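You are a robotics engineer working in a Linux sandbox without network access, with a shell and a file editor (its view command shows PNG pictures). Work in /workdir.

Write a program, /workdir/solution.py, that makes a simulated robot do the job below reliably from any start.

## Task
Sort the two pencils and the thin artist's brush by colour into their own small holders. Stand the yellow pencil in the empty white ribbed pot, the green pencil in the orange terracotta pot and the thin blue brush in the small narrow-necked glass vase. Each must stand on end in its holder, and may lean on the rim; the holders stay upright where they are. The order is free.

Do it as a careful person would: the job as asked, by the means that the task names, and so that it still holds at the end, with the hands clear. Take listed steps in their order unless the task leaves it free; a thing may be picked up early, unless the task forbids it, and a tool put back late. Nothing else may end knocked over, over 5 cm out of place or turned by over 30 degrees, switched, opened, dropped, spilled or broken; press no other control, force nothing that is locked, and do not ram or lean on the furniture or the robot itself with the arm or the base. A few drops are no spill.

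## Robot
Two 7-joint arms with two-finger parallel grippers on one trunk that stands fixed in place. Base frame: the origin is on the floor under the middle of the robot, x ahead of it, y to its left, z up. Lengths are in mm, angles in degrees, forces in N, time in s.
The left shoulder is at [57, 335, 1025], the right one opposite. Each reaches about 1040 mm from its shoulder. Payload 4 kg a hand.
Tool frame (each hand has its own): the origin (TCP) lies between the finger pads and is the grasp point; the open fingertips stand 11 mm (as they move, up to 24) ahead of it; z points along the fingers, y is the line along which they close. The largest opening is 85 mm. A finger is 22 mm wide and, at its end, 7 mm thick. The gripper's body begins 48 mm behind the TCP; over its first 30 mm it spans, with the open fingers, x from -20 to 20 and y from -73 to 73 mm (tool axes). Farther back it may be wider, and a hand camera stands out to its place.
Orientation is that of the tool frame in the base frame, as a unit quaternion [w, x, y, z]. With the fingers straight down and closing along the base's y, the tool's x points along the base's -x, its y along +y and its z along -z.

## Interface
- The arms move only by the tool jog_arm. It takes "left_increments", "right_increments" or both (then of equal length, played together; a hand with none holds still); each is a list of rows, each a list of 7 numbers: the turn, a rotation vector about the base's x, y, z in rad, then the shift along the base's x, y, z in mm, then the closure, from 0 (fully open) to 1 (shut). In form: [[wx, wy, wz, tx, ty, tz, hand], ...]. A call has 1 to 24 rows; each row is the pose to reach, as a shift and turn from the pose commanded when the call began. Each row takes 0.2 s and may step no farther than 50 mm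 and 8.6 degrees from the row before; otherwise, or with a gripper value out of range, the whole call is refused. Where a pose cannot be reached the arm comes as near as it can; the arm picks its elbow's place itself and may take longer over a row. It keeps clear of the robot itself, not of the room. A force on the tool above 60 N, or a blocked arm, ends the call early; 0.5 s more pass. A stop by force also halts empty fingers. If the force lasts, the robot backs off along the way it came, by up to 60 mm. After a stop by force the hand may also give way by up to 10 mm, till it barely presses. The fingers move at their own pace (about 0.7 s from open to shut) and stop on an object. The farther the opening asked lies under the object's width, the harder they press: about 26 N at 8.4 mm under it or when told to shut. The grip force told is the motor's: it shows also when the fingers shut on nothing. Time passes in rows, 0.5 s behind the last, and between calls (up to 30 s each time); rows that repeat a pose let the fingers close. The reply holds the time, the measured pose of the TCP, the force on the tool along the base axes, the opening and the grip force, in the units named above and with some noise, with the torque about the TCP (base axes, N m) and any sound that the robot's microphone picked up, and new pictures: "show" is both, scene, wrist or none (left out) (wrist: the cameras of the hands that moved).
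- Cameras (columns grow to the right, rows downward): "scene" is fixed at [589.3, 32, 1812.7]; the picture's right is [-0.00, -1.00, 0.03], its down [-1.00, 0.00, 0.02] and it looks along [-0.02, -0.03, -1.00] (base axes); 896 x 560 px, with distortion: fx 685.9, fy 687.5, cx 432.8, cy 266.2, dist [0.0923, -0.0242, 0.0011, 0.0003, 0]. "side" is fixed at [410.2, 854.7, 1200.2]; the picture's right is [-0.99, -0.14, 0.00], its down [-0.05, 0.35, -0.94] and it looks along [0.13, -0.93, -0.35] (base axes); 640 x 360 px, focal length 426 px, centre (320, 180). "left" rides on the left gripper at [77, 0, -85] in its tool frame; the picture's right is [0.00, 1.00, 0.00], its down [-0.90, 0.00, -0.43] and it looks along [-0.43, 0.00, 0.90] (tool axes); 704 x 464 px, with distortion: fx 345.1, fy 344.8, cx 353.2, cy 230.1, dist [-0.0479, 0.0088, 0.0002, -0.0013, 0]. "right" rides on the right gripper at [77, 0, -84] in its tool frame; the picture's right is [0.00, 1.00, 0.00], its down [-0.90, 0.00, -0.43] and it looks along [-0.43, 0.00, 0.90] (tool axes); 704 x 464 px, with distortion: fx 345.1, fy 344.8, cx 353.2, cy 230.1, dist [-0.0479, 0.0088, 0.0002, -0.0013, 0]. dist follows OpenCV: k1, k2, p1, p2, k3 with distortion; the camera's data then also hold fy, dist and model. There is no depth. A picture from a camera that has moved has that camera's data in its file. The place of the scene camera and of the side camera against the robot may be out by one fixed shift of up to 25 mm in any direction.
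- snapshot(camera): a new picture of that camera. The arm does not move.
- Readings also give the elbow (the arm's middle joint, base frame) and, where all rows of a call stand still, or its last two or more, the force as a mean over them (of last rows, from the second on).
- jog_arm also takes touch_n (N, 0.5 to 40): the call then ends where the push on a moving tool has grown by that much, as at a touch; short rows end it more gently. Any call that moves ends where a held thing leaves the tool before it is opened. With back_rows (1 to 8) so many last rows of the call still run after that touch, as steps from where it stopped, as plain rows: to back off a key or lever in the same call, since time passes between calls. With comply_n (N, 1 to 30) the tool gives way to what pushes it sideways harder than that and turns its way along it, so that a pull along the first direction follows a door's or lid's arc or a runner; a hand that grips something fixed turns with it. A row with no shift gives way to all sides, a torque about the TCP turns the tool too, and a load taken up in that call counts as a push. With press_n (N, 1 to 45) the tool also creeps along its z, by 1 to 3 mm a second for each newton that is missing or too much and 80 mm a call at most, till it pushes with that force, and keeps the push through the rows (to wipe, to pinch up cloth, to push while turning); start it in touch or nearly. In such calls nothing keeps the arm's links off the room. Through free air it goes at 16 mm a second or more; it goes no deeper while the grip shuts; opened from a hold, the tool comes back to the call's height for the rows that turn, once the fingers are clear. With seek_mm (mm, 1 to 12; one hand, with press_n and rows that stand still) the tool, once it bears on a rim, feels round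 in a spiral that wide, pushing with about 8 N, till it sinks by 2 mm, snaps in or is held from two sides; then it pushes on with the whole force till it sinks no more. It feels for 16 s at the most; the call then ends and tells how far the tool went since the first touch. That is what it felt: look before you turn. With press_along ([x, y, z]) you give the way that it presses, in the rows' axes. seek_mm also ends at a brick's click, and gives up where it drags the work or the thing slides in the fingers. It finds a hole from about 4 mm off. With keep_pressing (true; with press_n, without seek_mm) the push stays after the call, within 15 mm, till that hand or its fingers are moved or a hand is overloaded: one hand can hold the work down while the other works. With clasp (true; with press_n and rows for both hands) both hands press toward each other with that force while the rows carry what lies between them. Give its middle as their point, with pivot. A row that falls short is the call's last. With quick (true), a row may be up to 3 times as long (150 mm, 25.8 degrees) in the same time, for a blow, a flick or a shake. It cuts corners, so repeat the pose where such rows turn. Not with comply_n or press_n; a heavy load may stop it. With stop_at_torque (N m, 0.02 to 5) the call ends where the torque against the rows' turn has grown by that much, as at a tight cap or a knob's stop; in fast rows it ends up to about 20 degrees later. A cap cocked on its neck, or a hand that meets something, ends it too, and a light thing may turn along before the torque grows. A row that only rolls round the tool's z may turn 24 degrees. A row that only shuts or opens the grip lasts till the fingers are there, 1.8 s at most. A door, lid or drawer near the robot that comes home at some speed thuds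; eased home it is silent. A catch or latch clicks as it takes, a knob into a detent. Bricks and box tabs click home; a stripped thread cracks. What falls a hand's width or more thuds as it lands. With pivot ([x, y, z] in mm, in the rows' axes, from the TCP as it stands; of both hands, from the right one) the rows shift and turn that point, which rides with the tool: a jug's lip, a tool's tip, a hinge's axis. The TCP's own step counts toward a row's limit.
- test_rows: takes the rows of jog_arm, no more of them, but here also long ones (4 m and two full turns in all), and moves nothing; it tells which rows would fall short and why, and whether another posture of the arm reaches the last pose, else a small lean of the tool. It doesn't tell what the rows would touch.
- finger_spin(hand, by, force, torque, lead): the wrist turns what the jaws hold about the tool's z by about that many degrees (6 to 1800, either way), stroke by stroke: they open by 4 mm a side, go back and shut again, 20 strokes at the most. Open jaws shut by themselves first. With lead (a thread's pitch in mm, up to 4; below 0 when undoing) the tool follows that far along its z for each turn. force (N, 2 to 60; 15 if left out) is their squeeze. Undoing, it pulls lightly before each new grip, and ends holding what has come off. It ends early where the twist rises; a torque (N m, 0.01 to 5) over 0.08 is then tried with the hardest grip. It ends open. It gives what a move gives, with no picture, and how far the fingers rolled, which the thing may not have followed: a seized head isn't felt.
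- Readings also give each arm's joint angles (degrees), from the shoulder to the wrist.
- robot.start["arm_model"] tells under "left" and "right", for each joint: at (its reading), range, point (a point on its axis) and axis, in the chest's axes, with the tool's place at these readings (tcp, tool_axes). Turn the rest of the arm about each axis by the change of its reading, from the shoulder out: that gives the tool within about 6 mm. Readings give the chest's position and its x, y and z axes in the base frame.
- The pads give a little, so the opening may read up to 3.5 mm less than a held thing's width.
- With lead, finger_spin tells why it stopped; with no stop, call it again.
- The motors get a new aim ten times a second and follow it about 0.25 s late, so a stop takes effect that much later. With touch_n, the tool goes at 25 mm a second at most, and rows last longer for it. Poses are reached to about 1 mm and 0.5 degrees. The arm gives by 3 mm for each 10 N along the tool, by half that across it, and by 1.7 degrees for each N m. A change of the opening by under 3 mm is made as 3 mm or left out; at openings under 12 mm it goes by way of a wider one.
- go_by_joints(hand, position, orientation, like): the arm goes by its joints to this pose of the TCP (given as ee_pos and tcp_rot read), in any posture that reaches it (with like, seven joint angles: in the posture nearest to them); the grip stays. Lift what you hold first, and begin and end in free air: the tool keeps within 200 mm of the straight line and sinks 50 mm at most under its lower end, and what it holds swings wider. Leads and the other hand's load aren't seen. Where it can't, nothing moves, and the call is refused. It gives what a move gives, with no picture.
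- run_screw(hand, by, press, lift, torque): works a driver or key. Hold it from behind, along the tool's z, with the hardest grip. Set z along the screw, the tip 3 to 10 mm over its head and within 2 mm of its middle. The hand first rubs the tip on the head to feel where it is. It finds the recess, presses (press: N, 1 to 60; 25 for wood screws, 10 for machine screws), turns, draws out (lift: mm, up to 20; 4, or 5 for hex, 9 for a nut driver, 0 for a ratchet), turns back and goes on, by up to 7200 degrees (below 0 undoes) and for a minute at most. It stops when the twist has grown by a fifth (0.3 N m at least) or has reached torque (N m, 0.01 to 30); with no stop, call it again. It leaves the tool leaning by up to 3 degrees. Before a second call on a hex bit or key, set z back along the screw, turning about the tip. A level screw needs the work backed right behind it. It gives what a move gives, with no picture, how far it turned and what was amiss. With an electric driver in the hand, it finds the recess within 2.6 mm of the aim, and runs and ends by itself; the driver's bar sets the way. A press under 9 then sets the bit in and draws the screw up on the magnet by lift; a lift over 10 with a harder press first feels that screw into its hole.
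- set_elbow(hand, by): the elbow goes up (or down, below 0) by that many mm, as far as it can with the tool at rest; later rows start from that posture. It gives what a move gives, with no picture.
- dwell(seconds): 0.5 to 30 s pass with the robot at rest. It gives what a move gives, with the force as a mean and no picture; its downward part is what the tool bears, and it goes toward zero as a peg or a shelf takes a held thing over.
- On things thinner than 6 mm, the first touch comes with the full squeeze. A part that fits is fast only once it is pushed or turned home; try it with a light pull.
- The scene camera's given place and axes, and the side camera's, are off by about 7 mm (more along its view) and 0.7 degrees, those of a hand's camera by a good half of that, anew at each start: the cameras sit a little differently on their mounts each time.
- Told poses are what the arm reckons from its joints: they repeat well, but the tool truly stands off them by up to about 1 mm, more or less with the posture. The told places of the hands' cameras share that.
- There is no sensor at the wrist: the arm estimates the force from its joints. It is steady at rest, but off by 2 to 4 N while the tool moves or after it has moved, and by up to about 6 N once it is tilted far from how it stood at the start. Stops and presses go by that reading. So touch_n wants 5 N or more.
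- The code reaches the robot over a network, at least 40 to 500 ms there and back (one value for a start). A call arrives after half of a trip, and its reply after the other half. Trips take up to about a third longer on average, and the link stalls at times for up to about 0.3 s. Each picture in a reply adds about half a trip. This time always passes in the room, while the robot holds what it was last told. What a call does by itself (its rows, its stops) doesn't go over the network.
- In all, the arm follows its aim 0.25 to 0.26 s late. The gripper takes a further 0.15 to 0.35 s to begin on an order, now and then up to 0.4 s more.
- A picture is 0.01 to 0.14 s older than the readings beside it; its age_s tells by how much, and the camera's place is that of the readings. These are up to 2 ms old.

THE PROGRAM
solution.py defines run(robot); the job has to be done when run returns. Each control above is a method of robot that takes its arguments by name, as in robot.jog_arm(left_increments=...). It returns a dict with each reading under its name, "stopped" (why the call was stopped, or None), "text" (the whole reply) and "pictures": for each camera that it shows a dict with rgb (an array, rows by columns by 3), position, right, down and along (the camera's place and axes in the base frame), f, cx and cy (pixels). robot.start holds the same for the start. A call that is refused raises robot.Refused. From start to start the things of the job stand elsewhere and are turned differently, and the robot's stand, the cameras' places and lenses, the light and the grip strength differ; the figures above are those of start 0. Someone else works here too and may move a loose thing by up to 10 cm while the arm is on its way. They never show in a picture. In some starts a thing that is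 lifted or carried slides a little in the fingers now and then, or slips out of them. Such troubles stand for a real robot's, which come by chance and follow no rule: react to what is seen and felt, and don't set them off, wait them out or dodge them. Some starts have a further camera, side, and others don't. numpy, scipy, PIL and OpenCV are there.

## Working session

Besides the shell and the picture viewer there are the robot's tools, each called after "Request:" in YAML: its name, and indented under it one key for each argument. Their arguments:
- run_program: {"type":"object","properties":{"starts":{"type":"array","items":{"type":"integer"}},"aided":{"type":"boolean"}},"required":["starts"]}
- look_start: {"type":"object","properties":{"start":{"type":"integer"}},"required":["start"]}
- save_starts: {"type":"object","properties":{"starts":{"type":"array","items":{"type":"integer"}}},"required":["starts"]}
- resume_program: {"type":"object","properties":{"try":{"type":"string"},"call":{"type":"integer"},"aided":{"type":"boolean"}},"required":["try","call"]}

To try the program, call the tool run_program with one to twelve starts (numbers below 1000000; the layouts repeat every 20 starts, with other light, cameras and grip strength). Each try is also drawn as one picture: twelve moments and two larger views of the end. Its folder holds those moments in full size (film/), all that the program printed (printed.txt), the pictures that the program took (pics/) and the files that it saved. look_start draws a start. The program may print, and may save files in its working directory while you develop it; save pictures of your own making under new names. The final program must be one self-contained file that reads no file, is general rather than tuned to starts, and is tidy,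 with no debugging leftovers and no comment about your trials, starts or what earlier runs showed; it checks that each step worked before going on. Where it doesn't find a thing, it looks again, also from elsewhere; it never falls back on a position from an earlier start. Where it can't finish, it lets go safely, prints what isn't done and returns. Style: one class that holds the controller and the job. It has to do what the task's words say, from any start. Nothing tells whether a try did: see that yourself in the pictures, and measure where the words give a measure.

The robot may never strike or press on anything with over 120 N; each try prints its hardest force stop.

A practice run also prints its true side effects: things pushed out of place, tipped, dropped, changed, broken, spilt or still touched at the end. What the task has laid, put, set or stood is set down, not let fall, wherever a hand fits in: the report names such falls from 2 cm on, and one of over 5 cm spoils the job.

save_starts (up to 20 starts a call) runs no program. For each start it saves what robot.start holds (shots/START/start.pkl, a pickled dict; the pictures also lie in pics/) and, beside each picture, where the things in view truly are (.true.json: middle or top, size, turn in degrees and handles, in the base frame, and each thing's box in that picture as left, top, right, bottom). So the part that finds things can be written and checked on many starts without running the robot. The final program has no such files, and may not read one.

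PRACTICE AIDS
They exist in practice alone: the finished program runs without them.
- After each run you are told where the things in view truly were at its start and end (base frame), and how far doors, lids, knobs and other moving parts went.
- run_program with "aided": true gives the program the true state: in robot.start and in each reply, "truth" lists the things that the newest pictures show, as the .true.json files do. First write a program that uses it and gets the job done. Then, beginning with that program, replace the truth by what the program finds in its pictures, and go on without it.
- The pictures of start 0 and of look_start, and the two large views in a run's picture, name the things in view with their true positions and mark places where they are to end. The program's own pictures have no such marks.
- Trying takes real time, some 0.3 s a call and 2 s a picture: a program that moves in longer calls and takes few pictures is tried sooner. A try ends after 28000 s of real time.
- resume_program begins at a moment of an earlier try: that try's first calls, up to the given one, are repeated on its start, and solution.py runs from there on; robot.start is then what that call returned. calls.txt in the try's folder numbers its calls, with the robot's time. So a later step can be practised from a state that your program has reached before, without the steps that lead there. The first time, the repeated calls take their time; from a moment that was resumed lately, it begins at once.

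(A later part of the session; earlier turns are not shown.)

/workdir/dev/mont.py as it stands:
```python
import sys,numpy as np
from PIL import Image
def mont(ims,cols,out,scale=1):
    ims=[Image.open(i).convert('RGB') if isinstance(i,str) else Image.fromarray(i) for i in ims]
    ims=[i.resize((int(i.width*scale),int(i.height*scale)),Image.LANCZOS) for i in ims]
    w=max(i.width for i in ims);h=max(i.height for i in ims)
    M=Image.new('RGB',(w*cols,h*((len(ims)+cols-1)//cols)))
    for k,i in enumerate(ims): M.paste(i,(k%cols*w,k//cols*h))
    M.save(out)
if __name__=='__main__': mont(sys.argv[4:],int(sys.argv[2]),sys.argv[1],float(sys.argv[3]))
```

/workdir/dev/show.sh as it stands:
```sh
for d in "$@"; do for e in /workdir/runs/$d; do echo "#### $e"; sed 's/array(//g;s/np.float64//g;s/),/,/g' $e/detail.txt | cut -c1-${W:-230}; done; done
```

```bash
cd /workdir && cat dev/p4_ctl.py dev/p5_job.py
```

```text
# ---------------------------------------------------------------------------- the job

def run(robot):
    Sorter(robot).work()


class Sorter:
    """Controller and job. A step that goes wrong raises RuntimeError and is taken up again."""

    def __init__(self, robot):
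        self.robot = robot
        self.readings = {}
        self.note(robot.start)
        chest = np.array(robot.start["chest position"]), np.array(robot.start["chest axes"])
        self.arms = {h: make_arm(robot.start["arm_model"][h], *chest) for h in SIDE}
        self.closure = {h: 0.0 for h in SIDE}
        self.held = {h: None for h in SIDE}
        self.mounts = {c: np.zeros(6) for c in CAMERAS}
        self.gains = {c: np.ones(3) for c in CAMERAS}
        self.clutter = None
        self.front = 0.0
        self.rims = {}
        self.standing = {}
        self.lying = {}
        self.last_seen = {}
        self.tries = {stick["name"]: 0 for stick, _ in JOBS}

    # ------------------------------------------------------------------------ readings

    def note(self, reply):
        self.readings.update({k: v for k, v in reply.items() if k.startswith(tuple(SIDE))})
        return reply.get("stopped")

    def pose(self, hand):
        w, x, y, z = self.readings[f"{hand}_tcp_rot"]
        return np.array(self.readings[f"{hand}_ee_pos"]), Rotation.from_quat([x, y, z, w]).as_matrix()

    def joints(self, hand):
        return np.array(self.readings[f"{hand}_joint angles"])

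    def opening(self, hand):
        return self.readings[f"{hand}_gripper_width"]

    def look(self, camera):
        view = make_view(self.robot.snapshot(camera=camera)["pictures"][camera], camera)
        mount(view, self.mounts[camera])
        view.gain = self.gains[camera]
        return view

    # ------------------------------------------------------------------------ clearance

    def room_gap(self, points):
        """Distance from points to the nearest clutter or holder, the table left out."""
        gap = np.full(points.shape[:-1], 500.0)
        if self.clutter is not None:
            cells = np.clip((points - ROOM_CORNER) // CELL, 0, np.array(ROOM_CELLS) - 1).astype(int)
            gap = self.clutter[cells[..., 0], cells[..., 1], cells[..., 2]]
        for _, holder in JOBS:
            if holder["name"] in self.rims:
                aside = np.linalg.norm(points[..., :2] - self.rims[holder["name"]][:2], axis=-1)
                for radius, top in holder["outline"]:
                    out, over = aside - radius, points[..., 2] - top
                    gap = np.minimum(gap, np.hypot(np.maximum(out, 0), np.maximum(over, 0)))
        for foot, top in self.standing.values():
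            along = np.clip((points - foot) @ (top - foot) / ((top - foot) @ (top - foot)), 0, 1)
            gap = np.minimum(gap, np.linalg.norm(points - foot - along[..., None] * (top - foot), axis=-1) - 14)
        return gap

    def body(self, hand):
        """Spheres that cover an arm as it stands, with what it holds."""
        p, rot = self.pose(hand)
        centres, radii = arm_spheres(self.arms[hand], p, rot, np.array(self.readings[f"{hand}_elbow"]),
                                     self.opening(hand))
        if self.held[hand] is not None:
            centres = np.vstack([centres, p + self.stick_points(self.held[hand]) @ rot.T])
            radii = np.r_[radii, np.full(len(centres) - len(radii), 15)]
        return centres, radii

    @staticmethod
    def stick_points(hold):
        return hold.tip + np.linspace(0, hold.stick["length"], 9)[:, None] * hold.way

    def crowding(self, hand, p, rot, elbow, opening, mind_other=True):
        """Cost of an arm's nearness to the room and the robot; infinite where it would touch."""
        centres, radii = arm_spheres(self.arms[hand], p, rot, elbow, opening)
        gap = self.room_gap(centres) - radii
        gap[..., 6:] = np.minimum(gap[..., 6:], centres[..., 6:, 2] - radii[6:] - TABLE)
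        gap = np.minimum(gap, np.linalg.norm(centres[..., :2], axis=-1) - radii - 90)
        to_base = centres[..., :-5, :] - self.arms[hand].shoulder
        to_base[..., 2] = np.maximum(to_base[..., 2], 0)
        gap[..., :-5] = np.minimum(gap[..., :-5], np.linalg.norm(to_base, axis=-1) - radii[:-5] - 70)
        if mind_other:
            for centre, radius in zip(*self.body(OTHER[hand])):
                gap = np.minimum(gap, np.linalg.norm(centres - centre, axis=-1) - radii - radius - 25)
        wanted = np.where(centres[..., 2] > 1050, 80, 35)
        cost = (np.maximum(1 - gap / wanted, 0) ** 2).sum(-1) * 2
        return np.where(gap.min(-1) < 2, np.inf, cost)

    def rate(self, hand, stages, mind_other=True):
        """Best posture for each of n candidates that pass through stages (p, rot, opening).

        Gives the joint angles (stages, n, 7) and the costs (n)."""
        solved = [postures(self.arms[hand], p, rot) for p, rot, _ in stages]
        total = sum(cost for _, _, cost in solved) / len(stages)
        for (a, _, _), (b, _, _) in zip(solved, solved[1:]):
            total += ((a - b) ** 2).sum(-1) / 90 ** 2
        total[total > np.sort(total, axis=1)[:, 7:8]] = np.inf
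        for (p, rot, opening), (_, elbow, _) in zip(stages, solved):
            n, k = np.nonzero(np.isfinite(total))
            total[n, k] += self.crowding(hand, p[n], rot[n], elbow[n, k], opening, mind_other)
        near = (((solved[0][0] - self.joints(hand)) / 400) ** 2).sum(-1)
        n, k = np.arange(len(total)), (total + near).argmin(1)
        return np.array([q[n, k] for q, _, _ in solved]), total[n, k]

    # ------------------------------------------------------------------------ motion

    def rows(self, hand, goals, step):
        """Poses from the present one through the goals, in steps that jog_arm takes."""
        p, rot = self.pose(hand)
        path = []
        for goal, goal_rot in goals:
            swing = Rotation.from_matrix(goal_rot @ rot.T).as_rotvec()
            count = int(max(np.linalg.norm(goal - p), np.linalg.norm(swing) * 300) / step) + 1
            path += [(p + (goal - p) * t, Rotation.from_rotvec(swing * t).as_matrix() @ rot)
                     for t in np.arange(1, count + 1) / count]
            p, rot = goal, goal_rot
        return path

    def increments(self, hand, path):
        p, rot = self.pose(hand)
        return {f"{hand}_increments": [
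            np.r_[Rotation.from_matrix(r @ rot.T).as_rotvec(), x - p, self.closure[hand]].tolist()
            for x, r in path]}

    def glide(self, hand, *goals, step=30, touch=None):
        """Move in straight lines through the goals (p, rot). Tells whether a touch ended it."""
        path = self.rows(hand, goals, step)
        extra = {} if touch is None else {"touch_n": touch}
        for i in range(0, len(path), 24):
            stopped = self.note(self.robot.jog_arm(**self.increments(hand, path[i:i + 24]), **extra))
            self.check_hold(hand, stopped)
            if stopped and touch is None:
                raise RuntimeError(f"the {hand} arm was stopped: {stopped}")
            if stopped:
                return True
        if np.linalg.norm(self.pose(hand)[0] - goals[-1][0]) > 8:
            raise RuntimeError(f"the {hand} hand fell short of its goal")
        return False

    def fingers(self, hand, opening):
        self.closure[hand] = 1 - opening / FULL_OPENING
        still = [0.0] * 6 + [self.closure[hand]]
        self.note(self.robot.jog_arm(**{f"{hand}_increments": [still] * 6}))

    def check_hold(self, hand, stopped):
        if self.held[hand] is not None and (self.opening(hand) < 1.2 or "left the tool" in (stopped or "")):
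            name, self.held[hand] = self.held[hand].stick["name"], None
            self.last_seen[name] = self.pose(hand)[0]
            raise RuntimeError(f"the {name} has slipped out of the fingers")

    def route_cost(self, hand, stops):
        """Cost of moving by the joints through a list of postures."""
        q = np.vstack([np.linspace(a, b, int(np.abs(a - b).max() / 4) + 2)[1:] for a, b in zip(stops, stops[1:])])
        p, rot, points, _ = forward(self.arms[hand], q)
        cost = self.crowding(hand, p, rot, points[:, 3], self.opening(hand))
        cost += (np.maximum(np.abs(p[:, 1]) - 700, 0) / 50) ** 2 + (np.maximum(p[:, 2] - 1350, 0) / 50) ** 2
        if self.held[hand] is not None:
            stick = p[:, None] + self.stick_points(self.held[hand]) @ np.swapaxes(rot, 1, 2)
            gap = np.minimum(self.room_gap(stick), stick[..., 2] - TABLE).min(1)
            for centre, radius in zip(*self.body(OTHER[hand])):
                gap = np.minimum(gap, np.linalg.norm(stick - centre, axis=-1).min(1) - radius - 20)
            cost += np.where(gap < 8, np.inf, 3 * np.maximum(1 - gap / 45, 0) ** 2)
            cost += np.maximum(self.front + 60 - stick[..., 0].mean(1), 0) / 40
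        return cost.max() + cost.sum() / 10 + len(q) / 30 + 0.3 * len(stops)

    def routes(self, hand, goal):
        """Clear ways from the present posture to the goal's, the best first."""
        arm, start = self.arms[hand], self.joints(hand)

        def shifted(q, by):
            p, rot = forward(arm, q)[:2]
            options, _, cost = postures(arm, (p + by)[None], rot[None])
            cost = cost[0] + ((options[0] - q) ** 2).sum(-1) / 30 ** 2
            return [options[0, cost.argmin()]] if np.isfinite(cost.min()) else []

        shifts = [(0, 0, 90), (-80, 0, 160), (-60, 150 * SIDE[hand], 130)]
        leads, tails = ([[]] + [shifted(q, by) for by in shifts] for q in (start, goal))
        options = [a + b for a in leads for b in tails]
        options += [shifted((start + goal) / 2, by) for by in shifts + [(100, 0, 60), (0, 0, 250)]]
        costs = [self.route_cost(hand, [start] + via + [goal]) for via in options]
        return [options[i] + [goal] for i in np.argsort(costs) if np.isfinite(costs[i])]

    def swing(self, hand, goal):
        """Go by the joints to a posture, on a way that is clear. Tells whether it got there."""
        for attempt in range(3):
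            routes = self.routes(hand, goal)
            if len(routes) <= attempt:
                return False
            try:
                for stop in routes[attempt]:
                    start = self.joints(hand)
                    for q in np.linspace(start, stop, int(np.abs(stop - start).max() / 75) + 2)[1:]:
                        self.go(hand, q)
                return True
            except self.robot.Refused:
                continue
        return False

    def go(self, hand, q):
        p, rot = forward(self.arms[hand], q)[:2]
        stopped = self.note(self.robot.go_by_joints(
            hand=hand, position=p.tolist(), like=q.tolist(),
            orientation=np.roll(Rotation.from_matrix(rot).as_quat(), 1).tolist()))
        self.check_hold(hand, stopped)
        if stopped:
            raise RuntimeError(f"the {hand} arm was stopped: {stopped}")

    def visit(self, hand, p, yaw, pitch):
        """Bring the hand to a pose in free air. Tells whether it got there."""
        p, rot = np.array(p, float), hand_axes(yaw, pitch)
        if np.abs(self.pose(hand)[0] - p).max() < 10 and np.abs(self.pose(hand)[1] - rot).max() < 0.05:
            return True
        q, cost = self.rate(hand, [(p[None], rot[None], self.opening(hand))])
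        return bool(np.isfinite(cost[0])) and self.swing(hand, q[0, 0])

    def park(self, hand):
        return self.visit(hand, (410, 480 * SIDE[hand], 1180), -45 * SIDE[hand], 60)

    # ------------------------------------------------------------------------ survey

    def survey(self):
        """Look the table over, calibrate the cameras, find the holders and map the clutter."""
        views = [make_view(self.robot.start["pictures"][h], h) for h in SIDE]
        pairs = []
        p, rot = self.pose("right")
        self.glide("right", (np.array([440, -430, 1170.0]), rot))
        for hand, side in SIDE.items():
            if self.visit(hand, (520, 170 * side, 1130), -90 * side, 35):
                views.append(self.look(hand))
            for p, pitch in (((520, 170 * side, 1180), 42), ((600, 200 * side, 1230), 78)):
                if self.visit(hand, p, 0, pitch):
                    views.append(self.look(hand))
                    self.glide(hand, (np.array(p) + (0, 60.0 * side, 0), self.pose(hand)[1]), step=20)
                    views.append(self.look(hand))
                    pairs.append(views[-2:])
            if self.park(hand):
                views.append(self.look(hand))
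        views.append(self.look("scene"))
        errors, left_over = calibrate(views)
        if left_over > 3:
            raise RuntimeError("the cameras could not be calibrated")
        self.mounts = dict(zip(CAMERAS, errors))
        self.balance_colours(views)
        for _, holder in JOBS:
            rim = find_rim(views, holder)
            if rim is not None and rim.count >= 2:
                self.rims[holder["name"]] = rim.centre
        self.map_clutter(np.vstack([stereo_points(*pair) for pair in pairs]))
        return views

    def balance_colours(self, views):
        """Gains for each camera that give the table its usual colour."""
        points = level_grid((450, -400), (250, 800), TABLE, 4)
        for camera in CAMERAS:
            own = [view for view in views if view.camera == camera]
            wood = np.median(np.vstack([rgb[seen] for rgb, seen in
                                        (sample(view, points, view.rgb) for view in own)]), axis=0)
            self.gains[camera] = np.clip(np.array([1.42, 1, 0.62]) * wood[1] / wood, 0.8, 1.25)
            for view in own:
                view.gain = self.gains[camera]

    def map_clutter(self, points):
        """The table's front edge, and a distance field of all on it but for the holders."""
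        self.front = np.percentile(points[np.abs(points[:, 2] - TABLE) < 8, 0], 0.2)
        points = points[(points[:, 2] > TABLE + 22) & (points[:, 0] > 380)]
        for _, holder in JOBS:
            if holder["name"] in self.rims:
                aside = np.linalg.norm(points[:, :2] - self.rims[holder["name"]][:2], axis=1)
                points = points[(aside > holder["outline"][0][0] + 25) | (points[:, 2] > holder["rim"] + 50)]
        counts = np.histogramdd((points - ROOM_CORNER) / CELL, ROOM_CELLS, [(0, n) for n in ROOM_CELLS])[0]
        solid = (counts > 0) & (ndimage.uniform_filter(counts, 3) * 27 > 25)
        low = int((1000 - ROOM_CORNER[2]) / CELL)
        solid[..., :low] = np.maximum.accumulate(solid[..., low - 1::-1], axis=2)[..., ::-1]
        self.clutter = np.maximum(ndimage.distance_transform_edt(~solid) - 0.5, 0) * CELL

    # ------------------------------------------------------------------------ planning

    @staticmethod
    def grip_pose(stick, lying, flipped, tilt):
        """Pose of the hand with its fingertips on the table round the stick, and the hold
        that this gives. The hand leans by tilt toward the end that will be the upper one."""
        way = -lying.way if flipped else lying.way
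        tip = lying.blunt + lying.way * stick["length"] * flipped
        reach = stick["grip"] - 6 * flipped
        rot = hand_axes(bearing(way), -tilt)
        corner = np.array([PAD_HALF, 0, FINGERTIP])
        p = tip + way * (reach + PAD_HALF * max(1 - tilt / 30, 0.3)) - rot @ corner
        p[2] = TABLE - (rot @ corner)[2]
        return p, rot, Record(stick=stick, flipped=flipped, tip=(tip - p) @ rot, way=way @ rot,
                              reach=(p + rot @ PINCH_AT - tip) @ way)

    def stand_poses(self, hold, holder, rot):
        """Tool positions with the stick's tip over the mouth, and on the holder's floor."""
        aside = holder["offset"] * unit((rot @ hold.way) * (1, 1, 0))
        above = self.rims[holder["name"]] + 30 * UP + aside - rot @ hold.tip
        return above, above - (30 + holder["rim"] - holder["floor"]) * UP

    def plan_stand(self, hand, hold, holder):
        """Ways to hold the stick over and in its holder: tool axes, first posture and cost."""
        pitch = np.degrees(np.arctan2(hold.way[0], -hold.way[2]))
        rot, extra = [], []
        for yaw in range(-180, 180, 12):
            for toward in (0, 45, -45, 90, -90, 180) if holder["lean"] else (0,):
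                rot.append(turn(heading(yaw + toward + 90), holder["lean"]) @ hand_axes(yaw, pitch))
                extra.append(abs(toward) / 200)
        rot = np.array(rot)
        above, down = self.stand_poses(hold, holder, rot)
        stages = [(above, rot, 8), (down, rot, RELEASE), (down - 55 * rot[:, :, 2], rot, RELEASE)]
        q, cost = self.rate(hand, stages, mind_other=False)
        return rot, q[0], cost + extra

    def plan_pick(self, stick, lying, holder):
        """Grips on a lying stick from which it can be stood in its holder, the best first."""
        plans = []
        for hand in SIDE:
            for flipped in (False, True)[:1 + stick["reversible"]]:
                for tilt in (0, 10, 20, 30):
                    p, rot, hold = self.grip_pose(stick, lying, flipped, tilt)
                    stages = [((p + HOVER * UP)[None], rot[None], FULL_OPENING), (p[None], rot[None], PINCH)]
                    q, cost = self.rate(hand, stages, mind_other=False)
                    if not np.isfinite(cost[0]):
                        continue
                    _, ends, costs = self.plan_stand(hand, hold, holder)
                    total = cost[0] + (costs + (((ends - q[0]) / 150) ** 2).sum(-1)).min()
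                    total += ((tilt - 17) / 12) ** 2 + 4 * flipped
                    if np.isfinite(total):
                        plans.append(Record(hand=hand, flipped=flipped, tilt=tilt, hover=q[0, 0], cost=total))
        return sorted(plans, key=lambda plan: plan.cost)

    def plan_fetch(self, stick, place):
        """Any grips on a stick, however it lies or leans, the best first."""
        level = unit(np.cross(UP, place.way + (1e-6, 0, 0)))
        start, stop = stick["paint"]
        poses, extra = [], []
        for along, side, tilt, roll in itertools.product(
                np.linspace(max(start, 40), stop - 8, 6), (1, -1), (-25, 0, 20, 35),
                (0,) if place.flat else range(-180, 180, 30)):
            rot = np.column_stack([side * place.way, -side * level, np.cross(level, place.way)])
            rot = turn(place.way, roll) @ rot @ turn([0, 1, 0], -tilt)
            p = place.blunt + along * place.way - rot @ PINCH_AT * (1 if place.flat else 0.6)
            lift = max(TABLE - self.lowest_point(p, rot, 0 if place.flat else 8), 0)
            if place.flat or lift < 8:
                poses.append((p + (TABLE - self.lowest_point(p, rot, 0) if place.flat else lift) * UP, rot))
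                extra.append(((along - 0.6 * stick["length"]) / 45) ** 2 + ((tilt - 12) / 20) ** 2)
        p, rot = (np.array(part) for part in zip(*poses))
        plans = []
        for hand in SIDE:
            stages = [(p - 75 * rot[:, :, 2], rot, FETCH), (p, rot, FETCH), (p + 120 * UP, rot, 8)]
            q, cost = self.rate(hand, stages, mind_other=False)
            plans += [Record(hand=hand, p=p[i], rot=rot[i], hover=q[0, i], cost=cost[i] + extra[i])
                      for i in np.nonzero(np.isfinite(cost))[0]]
        return sorted(plans, key=lambda plan: plan.cost)

    @staticmethod
    def lowest_point(p, rot, half_opening):
        return p[2] + FINGERTIP * rot[2, 2] - PAD_HALF * abs(rot[2, 0]) - half_opening * abs(rot[2, 1])

    def plan_lay(self, hand, holder):
        """Poses that lay the held stick on a free part of the table, the best first; for the
        first of them it is made sure that the stick can be stood in its holder from there."""
        hold = self.held[hand]
        stick, points = hold.stick, self.stick_points(hold)
        others = [lying.blunt + np.linspace(0, 2, 12)[:, None] * (lying.middle - lying.blunt)
                  for name, lying in self.lying.items() if lying is not None and name != stick["name"]]
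        level = np.degrees(np.arctan2(hold.way[0], -hold.way[2])) % 180 - 90
        plans = []
        for x, y, yaw in itertools.product((90, 130, 170), range(-280, 330, 60), range(0, 360, 30)):
            rot = hand_axes(yaw, level)
            p = np.array([self.front + x, y, 0]) - rot @ points[4]
            p[2] += TABLE - self.lowest_point(p, rot, 0)
            laid = p + points @ rot.T
            gap = min([self.room_gap(laid).min(), 3 * (laid[:, 0].min() - self.front + 25)]
                      + [2 * np.linalg.norm(laid[:, None] - other, axis=-1).min() for other in others])
            if gap > 50:
                plans.append(Record(p=p, rot=rot, laid=laid[::-1] if hold.flipped else laid,
                                    cost=max(150 - gap, 0) / 20 + abs(y - self.rims[holder["name"]][1]) / 300))
        if not plans:
            return []
        p, rot = np.array([plan.p for plan in plans]), np.array([plan.rot for plan in plans])
        q, costs = self.rate(hand, [(p + HOVER * UP, rot, 8), (p, rot, PINCH)], mind_other=False)
        for plan, hover, cost in zip(plans, q[0], costs):
            plan.hover, plan.cost = hover, plan.cost + cost + (((hover - self.joints(hand)) / 150) ** 2).sum()
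        plans = sorted((plan for plan in plans if np.isfinite(plan.cost)), key=lambda plan: plan.cost)
        for plan in plans[:24:3]:
            lying = Record(blunt=plan.laid[0], way=unit(plan.laid[-1] - plan.laid[0]))
            if self.plan_pick(stick, lying, holder):
                return [plan] + plans
        return plans

    def plan_watch(self, hand, targets, facing=None, keep_off=(), heights=(25, 40, 55)):
        """Postures from which a hand's camera sees the target points, the best first.

        facing is the normal of a plane that must not be seen edge on."""
        middle = targets.mean(0)
        azimuth, height, distance, roll = (a.ravel() for a in np.meshgrid(
            np.arange(0, 360, 20), heights, (270, 350, 450, 580), (-45, 0, 45)))
        rot = (turn(UP, azimuth) @ turn([0, 1, 0], height) @ turn([1, 0, 0], roll) @ hand_axes(0, 103))
        sight = (turn(UP, azimuth) @ turn([0, 1, 0], height))[:, :, 0]
        eyes = middle - sight * distance[:, None]
        extra = (distance / 330) ** 2 + (roll / 70) ** 2
        if facing is not None:
            squarely = np.abs(sight @ facing)
            extra += np.where(squarely < 0.4, np.inf, 6 * (1 - squarely) ** 2)
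        others, radii = self.body(OTHER[hand])
        lines = eyes[:, None, None] + np.linspace(0, 0.94, 25)[:, None, None] * (targets - eyes[:, None, None])
        for centre, radius in zip(others[6:31], radii[6:31]):
            extra[np.linalg.norm(lines - centre, axis=-1).min((1, 2)) < radius] = np.inf
        extra[self.room_gap(lines[:, :21]).min((1, 2)) < 3] = np.inf
        p = eyes - rot @ CAMERA_AT
        keep = np.isfinite(extra)
        if not keep.any():
            return []
        q, cost = self.rate(hand, [(p[keep], rot[keep], FULL_OPENING)])
        cost = cost + extra[keep] + (((q[0] - self.joints(hand)) / 250) ** 2).sum(-1)
        centres, sizes = arm_spheres(self.arms[hand], p[keep], rot[keep],
                                     forward(self.arms[hand], q[0])[2][:, 3], FULL_OPENING)
        for shift in keep_off:
            for centre, radius in zip(others + shift, radii):
                cost[(np.linalg.norm(centres - centre, axis=-1) - sizes).min(1) < radius + 30] = np.inf
        return [q[0, i] for i in np.argsort(cost) if np.isfinite(cost[i])]
```

```bash
cd /workdir && cat dev/p6_job.py
```

```text
    # ------------------------------------------------------------------------ looking

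    def overview(self):
        """Pictures of the table with both arms out of the way; follows holders that moved."""
        for hand in SIDE:
            self.park(hand)
        views = [self.look(camera) for camera in CAMERAS]
        for _, holder in JOBS:
            self.follow_holder(views, holder)
        return views

    def follow_holder(self, views, holder):
        """Update a holder's place from new views. Tells whether they show it."""
        known = self.rims.get(holder["name"])
        if known is not None:
            rim = find_rim(views, holder, known, reach=8)
            if rim is not None and np.linalg.norm(rim.centre - known) < 4:
                return True
        rim = find_rim(views, holder, known)
        if rim is None or (rim.count < 2 and rim.best < 0.5):
            return False
        self.rims[holder["name"]] = rim.centre
        return True

    def close_views(self, target):
        """Pictures of a place from close by, one from each hand that can get there."""
        views = []
        for hand in SIDE:
            if self.watch(hand, np.array([target, target + 70 * UP]), heights=(50, 65)):
                views.append(self.look(hand))
            self.park(hand)
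        return views

    @staticmethod
    def places_to_search(last):
        places = SEARCH_PLACES if last is None else [last[:2]] + SEARCH_PLACES
        return [np.array([x, y, TABLE + 60.0]) for x, y in places]

    def watch(self, hand, targets, **demands):
        """Bring a hand's camera to where it sees the targets. Tells whether it got there."""
        return any(self.swing(hand, q) for q in self.plan_watch(hand, targets, **demands)[:4])

    def locate_holder(self, views, holder):
        """Find a holder, from close by if the views don't show it. Tells whether it was found."""
        if self.follow_holder(views, holder):
            return True
        for place in self.places_to_search(self.rims.get(holder["name"])):
            rim = find_rim(views + self.close_views(place), holder)
            if rim is not None and rim.count >= 2:
                self.rims[holder["name"]] = rim.centre
                return True
        return False

    def locate_stick(self, views, stick):
        """Where a stick lies or leans, from close by if the views don't show it; or None."""
        found = self.lying[stick["name"]]
        for place in self.places_to_search(self.last_seen.get(stick["name"])):
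            if found is None:
                more = views + self.close_views(place)
                found = find_agreed(more, stick) or find_propped(more, stick, place)
        return found

    def look_between_fingers(self, hand, stick, lying, flipped):
        """The lying stick's place from close up, by the end of its paint next to the grip."""
        view = self.look(hand)
        view.clear[2:-2, 2:-2] = 255
        way = -lying.way if flipped else lying.way
        at = stick["paint"][0 if flipped else 1]
        expected = lying.blunt + lying.way * at
        side = np.cross(UP, way)
        paint = trace_paint(view, stick, grid(expected - 150 * way - 30 * side, way, side, 190, 60), expected)
        if paint is None:
            return None
        low, high = sorted(paint.ends, key=lambda end: end @ way)
        if np.linalg.norm(high - expected) > 9 or angle_between(high - low, way) > 6:
            return None
        way = unit(high - low) * (-1 if flipped else 1)
        return Record(blunt=high - way * at, way=way, middle=high + way * (stick["length"] / 2 - at))

    def measure_hold(self, hand, view):
        """Update how the stick sits in the fingers from the other hand's picture.

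        It may have turned or slid down; a shorter reach means that its thin end was missed."""
        hold = self.held[hand]
        stick = hold.stick
        p, rot = self.pose(hand)
        points = grid(p + rot @ (-230, 0, -130), rot[:, 2], rot[:, 0], 350, 240)
        paint = trace_paint(view, stick, points, p + rot @ PINCH_AT)
        if paint is None:
            return False
        ends = (paint.ends - p) @ rot
        far = int(np.linalg.norm(ends - PINCH_AT, axis=1).argmax())
        way = unit(ends[1 - far] - ends[far])
        bare = stick["length"] - stick["paint"][1] if hold.flipped else stick["paint"][0]
        tip = ends[far] - way * bare
        if (not paint.closed[far] or paint.length < 60 or np.linalg.norm(np.cross(PINCH_AT - tip, way)) > 18
                or not 90 < (PINCH_AT - tip) @ way < stick["length"]):
            return False
        hold.tip, hold.way = tip - way * max(hold.reach - 3 - (PINCH_AT - tip) @ way, 0), way
        return True

    # ------------------------------------------------------------------------ picking

    def reach_for(self, plans):
        """Bring a hand to the start of the first plan that it can get to. Gives that plan."""
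        for plan in plans[:6]:
            if self.park(OTHER[plan.hand]) and self.swing(plan.hand, plan.hover):
                return plan
        return None

    def pick(self, stick, lying, plan):
        """Pinch the lying stick under the hand and lift it."""
        hand = plan.hand
        moved = RuntimeError(f"the {stick['name']} is not where it was seen")
        closer = find_lying(self.look(hand), stick, lying.middle)
        if closer is None or np.linalg.norm(closer.blunt - lying.blunt) > 15 or angle_between(closer.way, lying.way) > 8:
            raise moved
        p, rot, _ = self.grip_pose(stick, closer, plan.flipped, plan.tilt)
        self.closure[hand] = 1 - PINCH / FULL_OPENING
        self.glide(hand, (p + 60 * UP, rot), (p + 16 * UP, rot), step=12)
        lying = self.look_between_fingers(hand, stick, closer, plan.flipped)
        if lying is None:
            raise moved
        p, rot, hold = self.grip_pose(stick, lying, plan.flipped, plan.tilt)
        self.glide(hand, (p + 13 * UP, rot), step=6)
        if self.lower(hand, p, rot, 7) > 3:
            raise RuntimeError(f"the fingers did not come down on the table round the {stick['name']}")
        self.fingers(hand, 0)
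        if not 3 < self.opening(hand) < 12 or self.look_between_fingers(hand, stick, lying, plan.flipped) is None:
            raise RuntimeError(f"the fingers missed the {stick['name']}")
        self.held[hand] = hold
        self.lift(hand, p, rot)

    def lift(self, hand, p, rot):
        """Raise the stick; one at the table's edge is first brought in, close over the top."""
        points = self.stick_points(self.held[hand]) @ rot.T
        wanted = max(self.front + 90 - (p + points)[:, 0].mean(), 0)
        for inward in np.linspace(wanted, 0, 4):
            low = p + (inward, 0, 14)
            stages = [(at[None], rot[None], 8) for at in (low, low + (HOVER - 14) * UP)]
            if self.rate(hand, stages)[1][0] < 8 and self.room_gap(low + points).min() > 15:
                break
        self.glide(hand, (p + 14 * UP, rot), step=5)
        self.glide(hand, (low, rot), (low + (HOVER - 14) * UP, rot), step=15)

    def lower(self, hand, p, rot, beyond):
        """Go down gently to a touch, at most so far beyond p. Gives the height over p there.

        An early touch counts only when it repeats, since the arm's force reading wanders."""
        height = np.inf
        while self.glide(hand, (p - beyond * UP, rot), step=2.5, touch=6):
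            before, height = height, self.pose(hand)[0][2] - p[2]
            if height < 3 or before - height < 1.5:
                return height
        return -beyond

    def fetch(self, stick, place, holder, attempt):
        """Take a stick out of an awkward place by any grip, and lay it where there is room."""
        plans = self.plan_fetch(stick, place)
        plan = self.reach_for(plans[min(2 * attempt, len(plans) // 2):])
        if plan is None:
            raise RuntimeError(f"there is no way to grip the {stick['name']}")
        hand, p, rot = plan.hand, plan.p, plan.rot
        self.fingers(hand, FETCH)
        self.glide(hand, (p - 12 * rot[:, 2], rot), step=5, touch=8)
        self.glide(hand, (p, rot), step=2.5, touch=8)
        self.fingers(hand, 0)
        if not 2 < self.opening(hand) < 12:
            raise RuntimeError(f"the fingers missed the {stick['name']}")
        p = self.pose(hand)[0]
        self.held[hand] = Record(stick=stick, flipped=False, tip=(place.blunt - p) @ rot, way=place.way @ rot)
        self.glide(hand, (p + 14 * UP, rot), step=5)
        self.glide(hand, (p + 120 * UP, rot), step=12)
        self.lay_down(hand, holder)

    def lay_down(self, hand, holder):
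        self.park(OTHER[hand])
        name = self.held[hand].stick["name"]
        for plan in self.plan_lay(hand, holder)[:8]:
            if self.swing(hand, plan.hover):
                self.glide(hand, (plan.p + 14 * UP, plan.rot), step=5, touch=8)
                self.lower(hand, plan.p, plan.rot, 7)
                self.held[hand], self.last_seen[name] = None, plan.p
                self.withdraw(hand, PINCH)
                return
        raise RuntimeError(f"there is no room to lay the {name} down")

    def withdraw(self, hand, opening):
        """Let go, draw the fingers straight back and rise."""
        self.fingers(hand, opening)
        p, rot = self.pose(hand)
        self.glide(hand, (p - 55 * rot[:, 2], rot), (p - 60 * rot[:, 2] + 60 * UP, rot), step=12)
        self.fingers(hand, FULL_OPENING)

    # ------------------------------------------------------------------------ standing

    def stand(self, hand, holder):
        """Stand the held stick in its holder; after a hitch, lift it clear and start over."""
        for attempt in range(5):
            try:
                rot = self.carry(hand, holder, attempt)
                self.insert(hand, holder, self.aim(hand, holder, rot, attempt))
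                return
            except RuntimeError as trouble:
                if self.held[hand] is None:
                    raise
                print(f"Lining up again: {trouble}.")
            p, rot = self.pose(hand)
            rise = holder["rim"] + 30 - (p + rot @ self.held[hand].tip)[2]
            if rise > 0:
                self.glide(hand, (p + rise * UP, rot), step=8)
            self.park(OTHER[hand])
            self.follow_holder([self.look(camera) for camera in (OTHER[hand], "scene")], holder)
        raise RuntimeError(f"nothing could be stood in the {holder['name']}")

    def carry(self, hand, holder, attempt):
        """Turn the stick upright over its holder. Gives the tool's axes there."""
        rot, q, cost = self.plan_stand(hand, self.held[hand], holder)
        cost = cost + (((q - self.joints(hand)) / 150) ** 2).sum(-1)
        if attempt > 1:
            cost += 5 * (rot[:, :, 2] @ self.pose(hand)[1][:, 2] > np.cos(np.radians(18)))
        for i in np.argsort(cost)[:5]:
            if np.isfinite(cost[i]) and self.swing(hand, q[i]):
                return rot[i]
        raise RuntimeError(f"there is no way to the {holder['name']}")

    def aim(self, hand, holder, rot, attempt):
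        """Line the stick up over the mouth by the other hand's camera. Gives the tool's axes."""
        hold, helper = self.held[hand], OTHER[hand]
        wanted = rot @ hold.way
        p, now = self.pose(hand)
        targets = np.array([self.rims[holder["name"]] + 5 * UP, p + now @ hold.tip,
                            p + now @ (hold.tip + 110 * hold.way)])
        spots = self.plan_watch(helper, targets, now[:, 1], [-150 * UP, -150 * UP - 60 * now[:, 2]], (35, 45, 55))
        if not any(self.swing(helper, spot) for spot in spots[min(3 * attempt, len(spots) // 2):][:4]):
            raise RuntimeError(f"there is no view of the {holder['name']}")
        for _ in range(6):
            view = self.look(helper)
            self.rims[holder["name"]] = self.check_rim(view, holder, 12)
            if not self.measure_hold(hand, view):
                break
            rot = Rotation.align_vectors([wanted], [rot @ hold.way])[0].as_matrix() @ rot
            above = self.stand_poses(hold, holder, rot)[0] - 14 * UP
            p, now = self.pose(hand)
            miss = above + rot @ hold.tip - p - now @ hold.tip
            if np.linalg.norm(miss * (1, 1, 0.3)) < holder["play"] and angle_between(now @ hold.way, wanted) < holder["play"]:
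                return rot
            lift = min(np.linalg.norm(miss[:2]), 20) * UP
            self.glide(hand, (above + lift, rot), (above, rot), step=8)
        raise RuntimeError(f"the {hold.stick['name']} could not be lined up with the {holder['name']}")

    def check_rim(self, view, holder, tolerance):
        """The rim's middle in this view, which has to show it where it is known to be."""
        known = self.rims[holder["name"]]
        rim = find_rim([view], holder, known, reach=12)
        if rim is None or np.linalg.norm(rim.centre - known) > tolerance:
            raise RuntimeError(f"the {holder['name']} is not where it was seen")
        return rim.centre

    def insert(self, hand, holder, rot):
        """Lower the stick till it stands on the holder's floor, let go and draw back."""
        hold = self.held[hand]
        above, down = self.stand_poses(hold, holder, rot)
        if self.lower(hand, above - 45 * UP, rot, 0) > 3:
            raise RuntimeError(f"the {hold.stick['name']} met the rim of the {holder['name']}")
        self.check_rim(self.look(OTHER[hand]), holder, 5)
        self.glide(hand, (down + 20 * UP, rot), step=5, touch=6)
        if not -14 < self.lower(hand, down, rot, 15) < 18:
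            raise RuntimeError(f"the {hold.stick['name']} did not meet the floor of the {holder['name']}")
        p, rot = self.pose(hand)
        self.standing[hold.stick["name"]] = tuple(p + self.stick_points(hold)[[0, -1]] @ rot.T)
        self.held[hand], self.last_seen[hold.stick["name"]] = None, p
        self.withdraw(hand, RELEASE)

    def confirm(self, views, stick, holder):
        """Tell whether the views show the stick standing in the holder, and note how."""
        found = holder["name"] in self.rims and find_standing(views, stick, holder, self.rims[holder["name"]])
        if found:
            self.standing[stick["name"]] = found
        return bool(found)

    def inspect(self, views, stick, holder):
        """Tell whether the stick stands in its holder, looking closer if that is in doubt."""
        name = stick["name"]
        self.lying[name] = None
        if self.confirm(views, stick, holder):
            return True
        self.lying[name] = find_agreed(views, stick)
        if self.lying[name] is not None:
            self.last_seen[name] = self.lying[name].middle
        elif holder["name"] in self.rims:
            if self.confirm(views + self.close_views(self.rims[holder["name"]]), stick, holder):
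                return True
        self.standing.pop(name, None)
        return False

    # ------------------------------------------------------------------------ the whole job

    def sort(self, views, stick, holder):
        """One go at a stick: into its holder or, if no grip allows that, to a better place."""
        attempt = self.tries[stick["name"]]
        place = self.locate_stick(views, stick) if self.locate_holder(views, holder) else None
        self.tries[stick["name"]] += 1 if place else ATTEMPTS // 2 + 1
        if place is None:
            raise RuntimeError(f"the {stick['name']} or the {holder['name']} is nowhere to be seen")
        direct = place.flat and attempt % 5 < 4
        plan = self.reach_for(self.plan_pick(stick, place, holder)) if direct else None
        if plan is None:
            self.fetch(stick, place, holder, attempt)
        else:
            self.pick(stick, place, plan)
            self.stand(plan.hand, holder)

    def free_hands(self):
        """Put down what is held and bring both hands, open, to a safe height."""
        for hand in SIDE:
            if self.held[hand] is not None:
                self.lay_down(hand, next(holder for stick, holder in JOBS if stick is self.held[hand].stick))
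            elif self.pose(hand)[0][2] < TABLE + 180 and self.opening(hand) < 80:
                self.withdraw(hand, PINCH)
            elif self.opening(hand) < 80:
                self.fingers(hand, FULL_OPENING)

    def give_up(self):
        """Set down what a hand still holds right where it is, and take the hands away."""
        for hand in SIDE:
            with contextlib.suppress(RuntimeError, self.robot.Refused):
                if self.held[hand] is not None:
                    p, rot = self.pose(hand)
                    self.glide(hand, (np.r_[p[:2], TABLE], rot), step=4, touch=6)
                    self.held[hand] = None
                    self.withdraw(hand, PINCH)
                self.park(hand)

    def work(self):
        undone = JOBS
        for _ in range(len(JOBS) * ATTEMPTS + 3):
            try:
                self.free_hands()
                if self.clutter is None:
                    self.survey()
                views = self.overview()
                undone = [job for job in JOBS if not self.inspect(views, *job)]
                left = [job for job in undone if self.tries[job[0]["name"]] < ATTEMPTS]
                if not left:
                    break
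                self.sort(views, *min(left, key=lambda job: self.tries[job[0]["name"]] // 3))
            except (RuntimeError, self.robot.Refused) as trouble:
                print(f"Trying again: {trouble}.")
        if undone:
            self.give_up()
        for stick, holder in undone:
            print(f"Not done: the {stick['name']} does not stand in the {holder['name']}.")
```

```bash
cd /workdir && cat dev/dbg.py dev/trace.py dev/awkward.py dev/logs.py dev/build.sh dev/ed.py; ls runs/013_start4 runs/013_start4/pics | head -50; W=170 sh dev/show.sh '013_start4' | tail -30
```

```text
import pickle, time, builtins
DET=open('detail.txt','w')
def print(*a):
    builtins.print(*a,file=DET,flush=True)
    if str(a[0]).startswith(('Not done',)): builtins.print(*a)
LOG=[]
_look=Sorter.look; _note=Sorter.note; _survey=Sorter.survey; _go=Sorter.go; _mc=Sorter.map_clutter
np.set_printoptions(suppress=True,linewidth=200,precision=1)
def slim(v):
    d=dict(vars(v)); d['rgb']=cv2.imencode('.png',d['rgb'])[1]; del d['clear']; return d
def dlook(s,c):
    r=s.robot.snapshot(camera=c); v=make_view(r['pictures'][c],c); mount(v,s.mounts[c]); v.gain=s.gains[c]
    v.truth=r.get('truth'); v.poses={h:s.pose(h) for h in SIDE}; v.n=len(LOG); v.clock=s.clock
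    v.held={h:None if s.held[h] is None else dict(vars(s.held[h])) for h in SIDE}; v.rims=dict(s.rims)
    v.tag=sys._getframe(1).f_code.co_name
    LOG.append(v); return v
def dnote(s,r):
    s.clock=r.get('clock',getattr(s,'clock',0)); s.reply=r
    if r.get('stopped'): print('   STOP',s.clock,r['stopped'])
    return _note(s,r)
def dgo(s,h,q):
    t=s.clock
    try: _go(s,h,q)
    except s.robot.Refused as e: print('   REFUSED',h,q,e); raise
    if np.abs(s.joints(h)-q).max()>30: print('   go differs',h,q,s.joints(h))
def dsurvey(s):
    t=time.process_time(); V=_survey(s); s.survey_views=V
    print('survey',s.clock,'cpu',round(time.process_time()-t),len(V),{k:v for k,v in s.rims.items()}); return V
def dmc(s,P):
    _mc(s,P); np.savez_compressed('clutter.npz',c=s.clutter.astype(np.float16))
import sys
Sorter.look=dlook; Sorter.note=dnote; Sorter.go=dgo; Sorter.survey=dsurvey; Sorter.map_clutter=dmc
def run(robot):
    s=Sorter(robot)
    try: s.work()
    finally:
        pickle.dump(dict(views=[slim(v) for v in LOG],survey=[slim(v) for v in getattr(s,'survey_views',[])],rims=s.rims,mounts=s.mounts),open('log.pkl','wb'))

def tr(T):
    return [[int(x) for x in t['centre']] for t in T or [] if t['name'] in('pencil','art brush') and t['centre'][2]>900]
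def wrapm(name,fmt):
    f=getattr(Sorter,name)
    def g(s,*a,**k):
        try: r=f(s,*a,**k)
        except RuntimeError as e: print(f' {s.clock} {name} raised {e}'); raise
        print(f' {s.clock} {name}',fmt(s,a,r)); return r
    setattr(Sorter,name,g)
def hs(s,h):
    H=s.held[h]
    if H is None: return None
    p,R=s.pose(h); return f'w={s.opening(h)} tip {H.tip[::2]} ang {np.degrees(np.arctan2(H.way[0],-H.way[2])):.1f} mid {p+R@(H.tip+H.way*H.stick["length"]/2)}'
LY=lambda r: r and f'{r.middle} {bearing(r.way):.1f} up {np.degrees(np.arcsin(r.way[2])):.0f}'
wrapm('locate_stick',lambda s,a,r:(a[1]['tint'],LY(r)))
wrapm('plan_pick',lambda s,a,r:[(p.hand[0],int(p.flipped),p.tilt,round(float(p.cost),1)) for p in r[:4]])
wrapm('lower',lambda s,a,r:(round(float(r),1),s.readings[a[0]+'_force']))
wrapm('check_rim',lambda s,a,r:r)
wrapm('pick',lambda s,a,r:(a[2].hand,s.readings[a[2].hand+'_grip_force'],hs(s,a[2].hand)))
wrapm('fetch',lambda s,a,r:'ok')
wrapm('close_views',lambda s,a,r:(a[0],[v.n for v in r]))
wrapm('plan_fetch',lambda s,a,r:(len(r),[(p.hand[0],p.p,p.rot[:,2],round(float(p.cost),1)) for p in r[:2]]))
wrapm('plan_lay',lambda s,a,r:(len(r),[(p.p,round(float(p.cost),1)) for p in r[:2]]))
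wrapm('carry',lambda s,a,r:(hs(s,a[0]),r[:,2].round(2).tolist()))
wrapm('measure_hold',lambda s,a,r:(r,hs(s,a[0]),tr(a[1].truth),a[1].n))
wrapm('confirm',lambda s,a,r:(a[1]['tint'],r and (np.mean(s.standing[a[1]['name']],0),round(angle_between(np.diff(s.standing[a[1]['name']],axis=0)[0],UP)))))
_n2=Sorter.note
def n3(s,r):
    if r.get('stopped') and 'as much as was asked' in r['stopped']:
        s.clock=r['clock']; return _note(s,r)
    return _n2(s,r)
Sorter.note=n3

_work=Sorter.work
def take(s,k,holder):
    stick=JOBS[k][0]
    for _ in range(5):
        try:
            s.free_hands(); views=s.overview(); s.inspect(views,*JOBS[k]); pl=s.locate_stick(views,stick)
            plan=s.reach_for(s.plan_pick(stick,pl,holder)); s.pick(stick,pl,plan); return plan.hand
        except RuntimeError as e: print('setup',e)
def level_at(s,h,mid):
    H=s.held[h]; lev=np.degrees(np.arctan2(H.way[0],-H.way[2]))-90
    rot=np.array([hand_axes(y,lev) for y in range(0,360,20)]); p=mid-rot@s.stick_points(H)[4]
    q,c=s.rate(h,[(p+60*UP,rot,8),(p+10*UP,rot,8)]); i=np.argmin(c+(((q[0]-s.joints(h))/150)**2).sum(-1))
    s.swing(h,q[0,i]); return p[i],rot[i]
def awork(s):
    s.survey(); mode=int(s.rims['glass vase'][0]>600)
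    try:
        h=take(s,0,CLAY_POT if mode else WHITE_POT)
        if mode:
            s.stand(h,CLAY_POT); s.standing.clear(); s.clutter0=1
        else:
            p,rot=level_at(s,h,s.rims['white ribbed pot']+(0,0,7)); s.glide(h,(p,rot),step=5); s.held[h]=None; s.last_seen['yellow pencil']=p; s.withdraw(h,PINCH)
            h=take(s,2,VASE)
            p,rot=level_at(s,h,s.rims['terracotta pot']+(-75,0,25)); s.glide(h,(p,rot),step=5); s.held[h]=None; s.last_seen['blue brush']=p; s.withdraw(h,PINCH)
    except RuntimeError as e: print('setup failed',e)
    print('=========== set up',mode); _work(s)
Sorter.work=awork
import pickle,sys,glob; sys.path.insert(0,'/workdir/dev')
from lib import *
from mont import mont
np.set_printoptions(suppress=True,linewidth=200,precision=1)
def fat(d):
    v=Record(**d); v.rgb=cv2.imdecode(v.rgb,1)
    v.clear=make_view(dict(rgb=v.rgb,position=v.position,right=v.axes[:,0],down=v.axes[:,1],along=v.axes[:,2],f=v.focal[0],cx=v.centre[0],cy=v.centre[1]),v.camera).clear
    return v
def loadlog(d):
    L=pickle.load(open(f'/workdir/runs/{d}/log.pkl','rb'))
    L['views']=[fat(v) for v in L['views']]; L['survey']=[fat(v) for v in L['survey']]; return L
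def lab(v):
    im=v.rgb.copy(); cv2.putText(im,f'{v.n} {v.camera} {v.tag} {v.clock}',(4,18),0,.6,(255,255,0),2); return im
if __name__=='__main__':
    L=loadlog(sys.argv[1])
    if len(sys.argv)==2: print([(v.n,v.camera[0],v.tag,v.clock) for v in L['views']])
    else: mont([lab(L['views'][int(i)]) for i in sys.argv[4:]],int(sys.argv[2]),'/workdir/v.png',float(sys.argv[3]))
cd /workdir; cat dev/p1_head.py dev/p2_cam.py dev/p3_find.py dev/p4_ctl.py dev/p5_job.py dev/p6_job.py > dev/lib.py
cat dev/lib.py "$@" > solution.py; python3 -m py_compile solution.py
def sub(f,a,b,n=1):
    f='/workdir/dev/'+f
    s=open(f).read(); assert a in s,(f,a); open(f,'w').write(s.replace(a,b,n))
def between(f,a,b,new):
    f='/workdir/dev/'+f
    s=open(f).read(); i=s.index(a); j=s.index(b,i+1) if b else len(s); open(f,'w').write(s[:i]+new+s[j:])
runs/013_start4:
calls.txt
clutter.npz
detail.txt
film
film.png
log.pkl
pics
printed.txt
solution.py

runs/013_start4/pics:
000_left.json
000_left.png
000_right.json
000_right.png
000_scene.json
000_scene.png
000_side.json
000_side.png
004_left.json
004_left.png
008_left.json
008_left.png
010_left.json
010_left.png
014_left.json
014_left.png
017_left.json
017_left.png
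021_left.json
021_left.png
025_right.json
025_right.png
029_right.json
029_right.png
031_right.json
031_right.png
035_right.json
035_right.png
037_right.json
037_right.png
042_right.json
042_right.png
043_scene.json
043_scene.png
044_left.json
044_left.png
046_right.json
046_right.png
 486.1 confirm ('yellow', ([729.3,  73.6, 829.6], 42))
 486.1 confirm ('green', False)
 486.1 confirm ('blue', ([ 454.1, -375.7,  883.3], 6))
 486.1 locate_stick ('green', '[489.1  19.3 763.8] 153.4 up -0')
 486.1 plan_fetch (88, [('r', [476.8,  25.4, 786.3], [-0.3,  0.2, -0.9], 0.3, ('l', [476.8,  25.4, 786.3], [-0.3,  0.2, -0.9], 0.3)])
 509.4 plan_pick [('r', 0, 20, 1.0, ('l', 0, 20, 1.2, ('r', 0, 10, 1.2, ('r', 0, 30, 2.0)]
 509.4 plan_lay (250, [([475.1, -96.1, 786.3], 0.2, ([475.1, -96.1, 786.3], 0.2)])
 519.1 lower (0.4, [-0.3, 0.8, 1.1])
 527.2 fetch ok
 533.9 confirm ('yellow', ([728.1,  71.3, 828.7], 43))
 533.9 confirm ('green', False)
 551.5 close_views ([ 730.2, -100.8,  857. ], [72, 73])
 551.5 confirm ('green', False)
 551.5 confirm ('blue', ([ 454.1, -375.7,  883.3], 6))
 574.1 close_views ([475.1, -96.1, 820. ], [74, 75])
 574.1 locate_stick ('green', '[ 477.3 -101.1  763.8] 120.3 up -0')
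 574.1 plan_pick [('r', 0, 20, 1.0, ('l', 0, 20, 1.2, ('r', 0, 10, 1.3, ('r', 0, 30, 2.0)]
 589.4 lower (0.2, [0.1, -0.6, 0.0])
 595.9 pick ('right', 32.9, 'w=7.6 tip [-125.3   69.6] ang 70.0 mid [ 479.  -103.8  863.9]')
 602.8 carry ('w=7.6 tip [-125.3   69.6] ang 70.0 mid [734.1 -56.6 972.7]', [0.09, 0.86, -0.51])
 613.6 check_rim [730.1 -99.9 857. ]
 613.6 measure_hold (True, 'w=7.6 tip [-124.9   68.3] ang 70.6 mid [734.2 -56.5 973.6]', [[735, -56, 975]], 79)
 615.5 check_rim [ 730.4 -100.8  857. ]
 615.5 measure_hold (True, 'w=7.6 tip [-124.3   68.5] ang 70.4 mid [735.  -57.5 959. ]', [[736, -57, 960]], 80)
 619.2 lower (0.0, [-1.0, 0.0, 3.6])
 619.2 check_rim [ 729.9 -100.2  857. ]
 626.5 lower (-1.4, [-0.3, 2.5, 3.5])
 648.6 confirm ('yellow', ([729.3,  73.6, 829.6], 42))
 648.6 confirm ('green', ([729.3, -55.3, 850.3], 14))
 648.6 confirm ('blue', ([ 454.7, -375.7,  883.6], 5))
```

```bash
cd /workdir && python3 dev/logs.py 013_start4
```

```text
[(0, 'l', 'survey', 5.7), (1, 'l', 'survey', 14.9), (2, 'l', 'survey', 16.8), (3, 'l', 'survey', 23.4), (4, 'l', 'survey', 25.3), (5, 'l', 'survey', 33.6), (6, 'r', 'survey', 39.9), (7, 'r', 'survey', 49.2), (8, 'r', 'survey', 51.1), (9, 'r', 'survey', 57.6), (10, 'r', 'survey', 59.5), (11, 'r', 'survey', 67.8), (12, 's', 'survey', 67.8), (13, 'l', 'overview', 67.8), (14, 'r', 'overview', 67.8), (15, 's', 'overview', 67.8), (16, 'l', 'pick', 111.5), (17, 'l', 'look_between_fingers', 114.3), (18, 'l', 'look_between_fingers', 120.8), (19, 'l', 'overview', 154.7), (20, 'r', 'overview', 154.7), (21, 's', 'overview', 154.7), (22, 'l', 'close_views', 162.3), (23, 'r', 'close_views', 171.0), (24, 'l', 'close_views', 176.3), (25, 'r', 'close_views', 185.0), (26, 'l', 'close_views', 197.9), (27, 'r', 'close_views', 207.2), (28,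 'r', 'pick', 217.2), (29, 'r', 'look_between_fingers', 220.0), (30, 'r', 'look_between_fingers', 226.3), (31, 'l', 'overview', 250.6), (32, 'r', 'overview', 250.6), (33, 's', 'overview', 250.6), (34, 'l', 'close_views', 259.6), (35, 'r', 'close_views', 269.0), (36, 'r', 'pick', 279.5), (37, 'l', 'overview', 287.2), (38, 'r', 'overview', 287.2), (39, 's', 'overview', 287.2), (40, 'l', 'close_views', 296.1), (41, 'r', 'close_views', 305.3), (42, 'r', 'pick', 315.6), (43, 'l', 'overview', 323.2), (44, 'r', 'overview', 323.2), (45, 's', 'overview', 323.2), (46, 'l', 'close_views', 331.6), (47, 'r', 'close_views', 341.0), (48, 'r', 'pick', 351.5), (49, 'l', 'overview', 359.2), (50, 'r', 'overview', 359.2), (51, 's', 'overview', 359.2), (52, 'l', 'close_views', 368.1), (53, 'r', 'close_views', 377.6), (54, 'l', 'close_views', 385.0), (55, 'r', 'close_views', 393.6), (56, 'r', 'pick', 404.3), (57, 'r', 'look_between_fingers', 407.1), (58, 'r', 'look_between_fingers', 413.4), (59, 'l', 'aim', 435.3), (60, 'l', 'aim', 437.0), (61, 'l', 'insert', 440.9), (62, 'l', 'overview', 468.7), (63, 'r', 'overview', 468.7), (64, 's', 'overview', 468.7), (65, 'r', 'pick', 478.5), (66, 'l', 'overview', 486.1), (67, 'r', 'overview', 486.1), (68, 's', 'overview', 486.1), (69, 'l', 'overview', 533.9), (70, 'r', 'overview', 533.9), (71, 's', 'overview', 533.9), (72, 'l', 'close_views', 539.6), (73, 'r', 'close_views', 547.6), (74, 'l', 'close_views', 557.2), (75, 'r', 'close_views', 568.5), (76, 'r', 'pick', 582.7), (77, 'r', 'look_between_fingers', 585.5), (78, 'r', 'look_between_fingers', 591.9), (79, 'l', 'aim', 613.6), (80, 'l', 'aim', 615.5), (81, 'l', 'insert', 619.2), (82, 'l', 'overview', 648.6), (83, 'r', 'overview', 648.6), (84, 's', 'overview', 648.6)]
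```

```bash
cd /workdir && python3 dev/logs.py 013_start4 3 0.85 31 32 33 36 69 70
```

```text
(no output)
```

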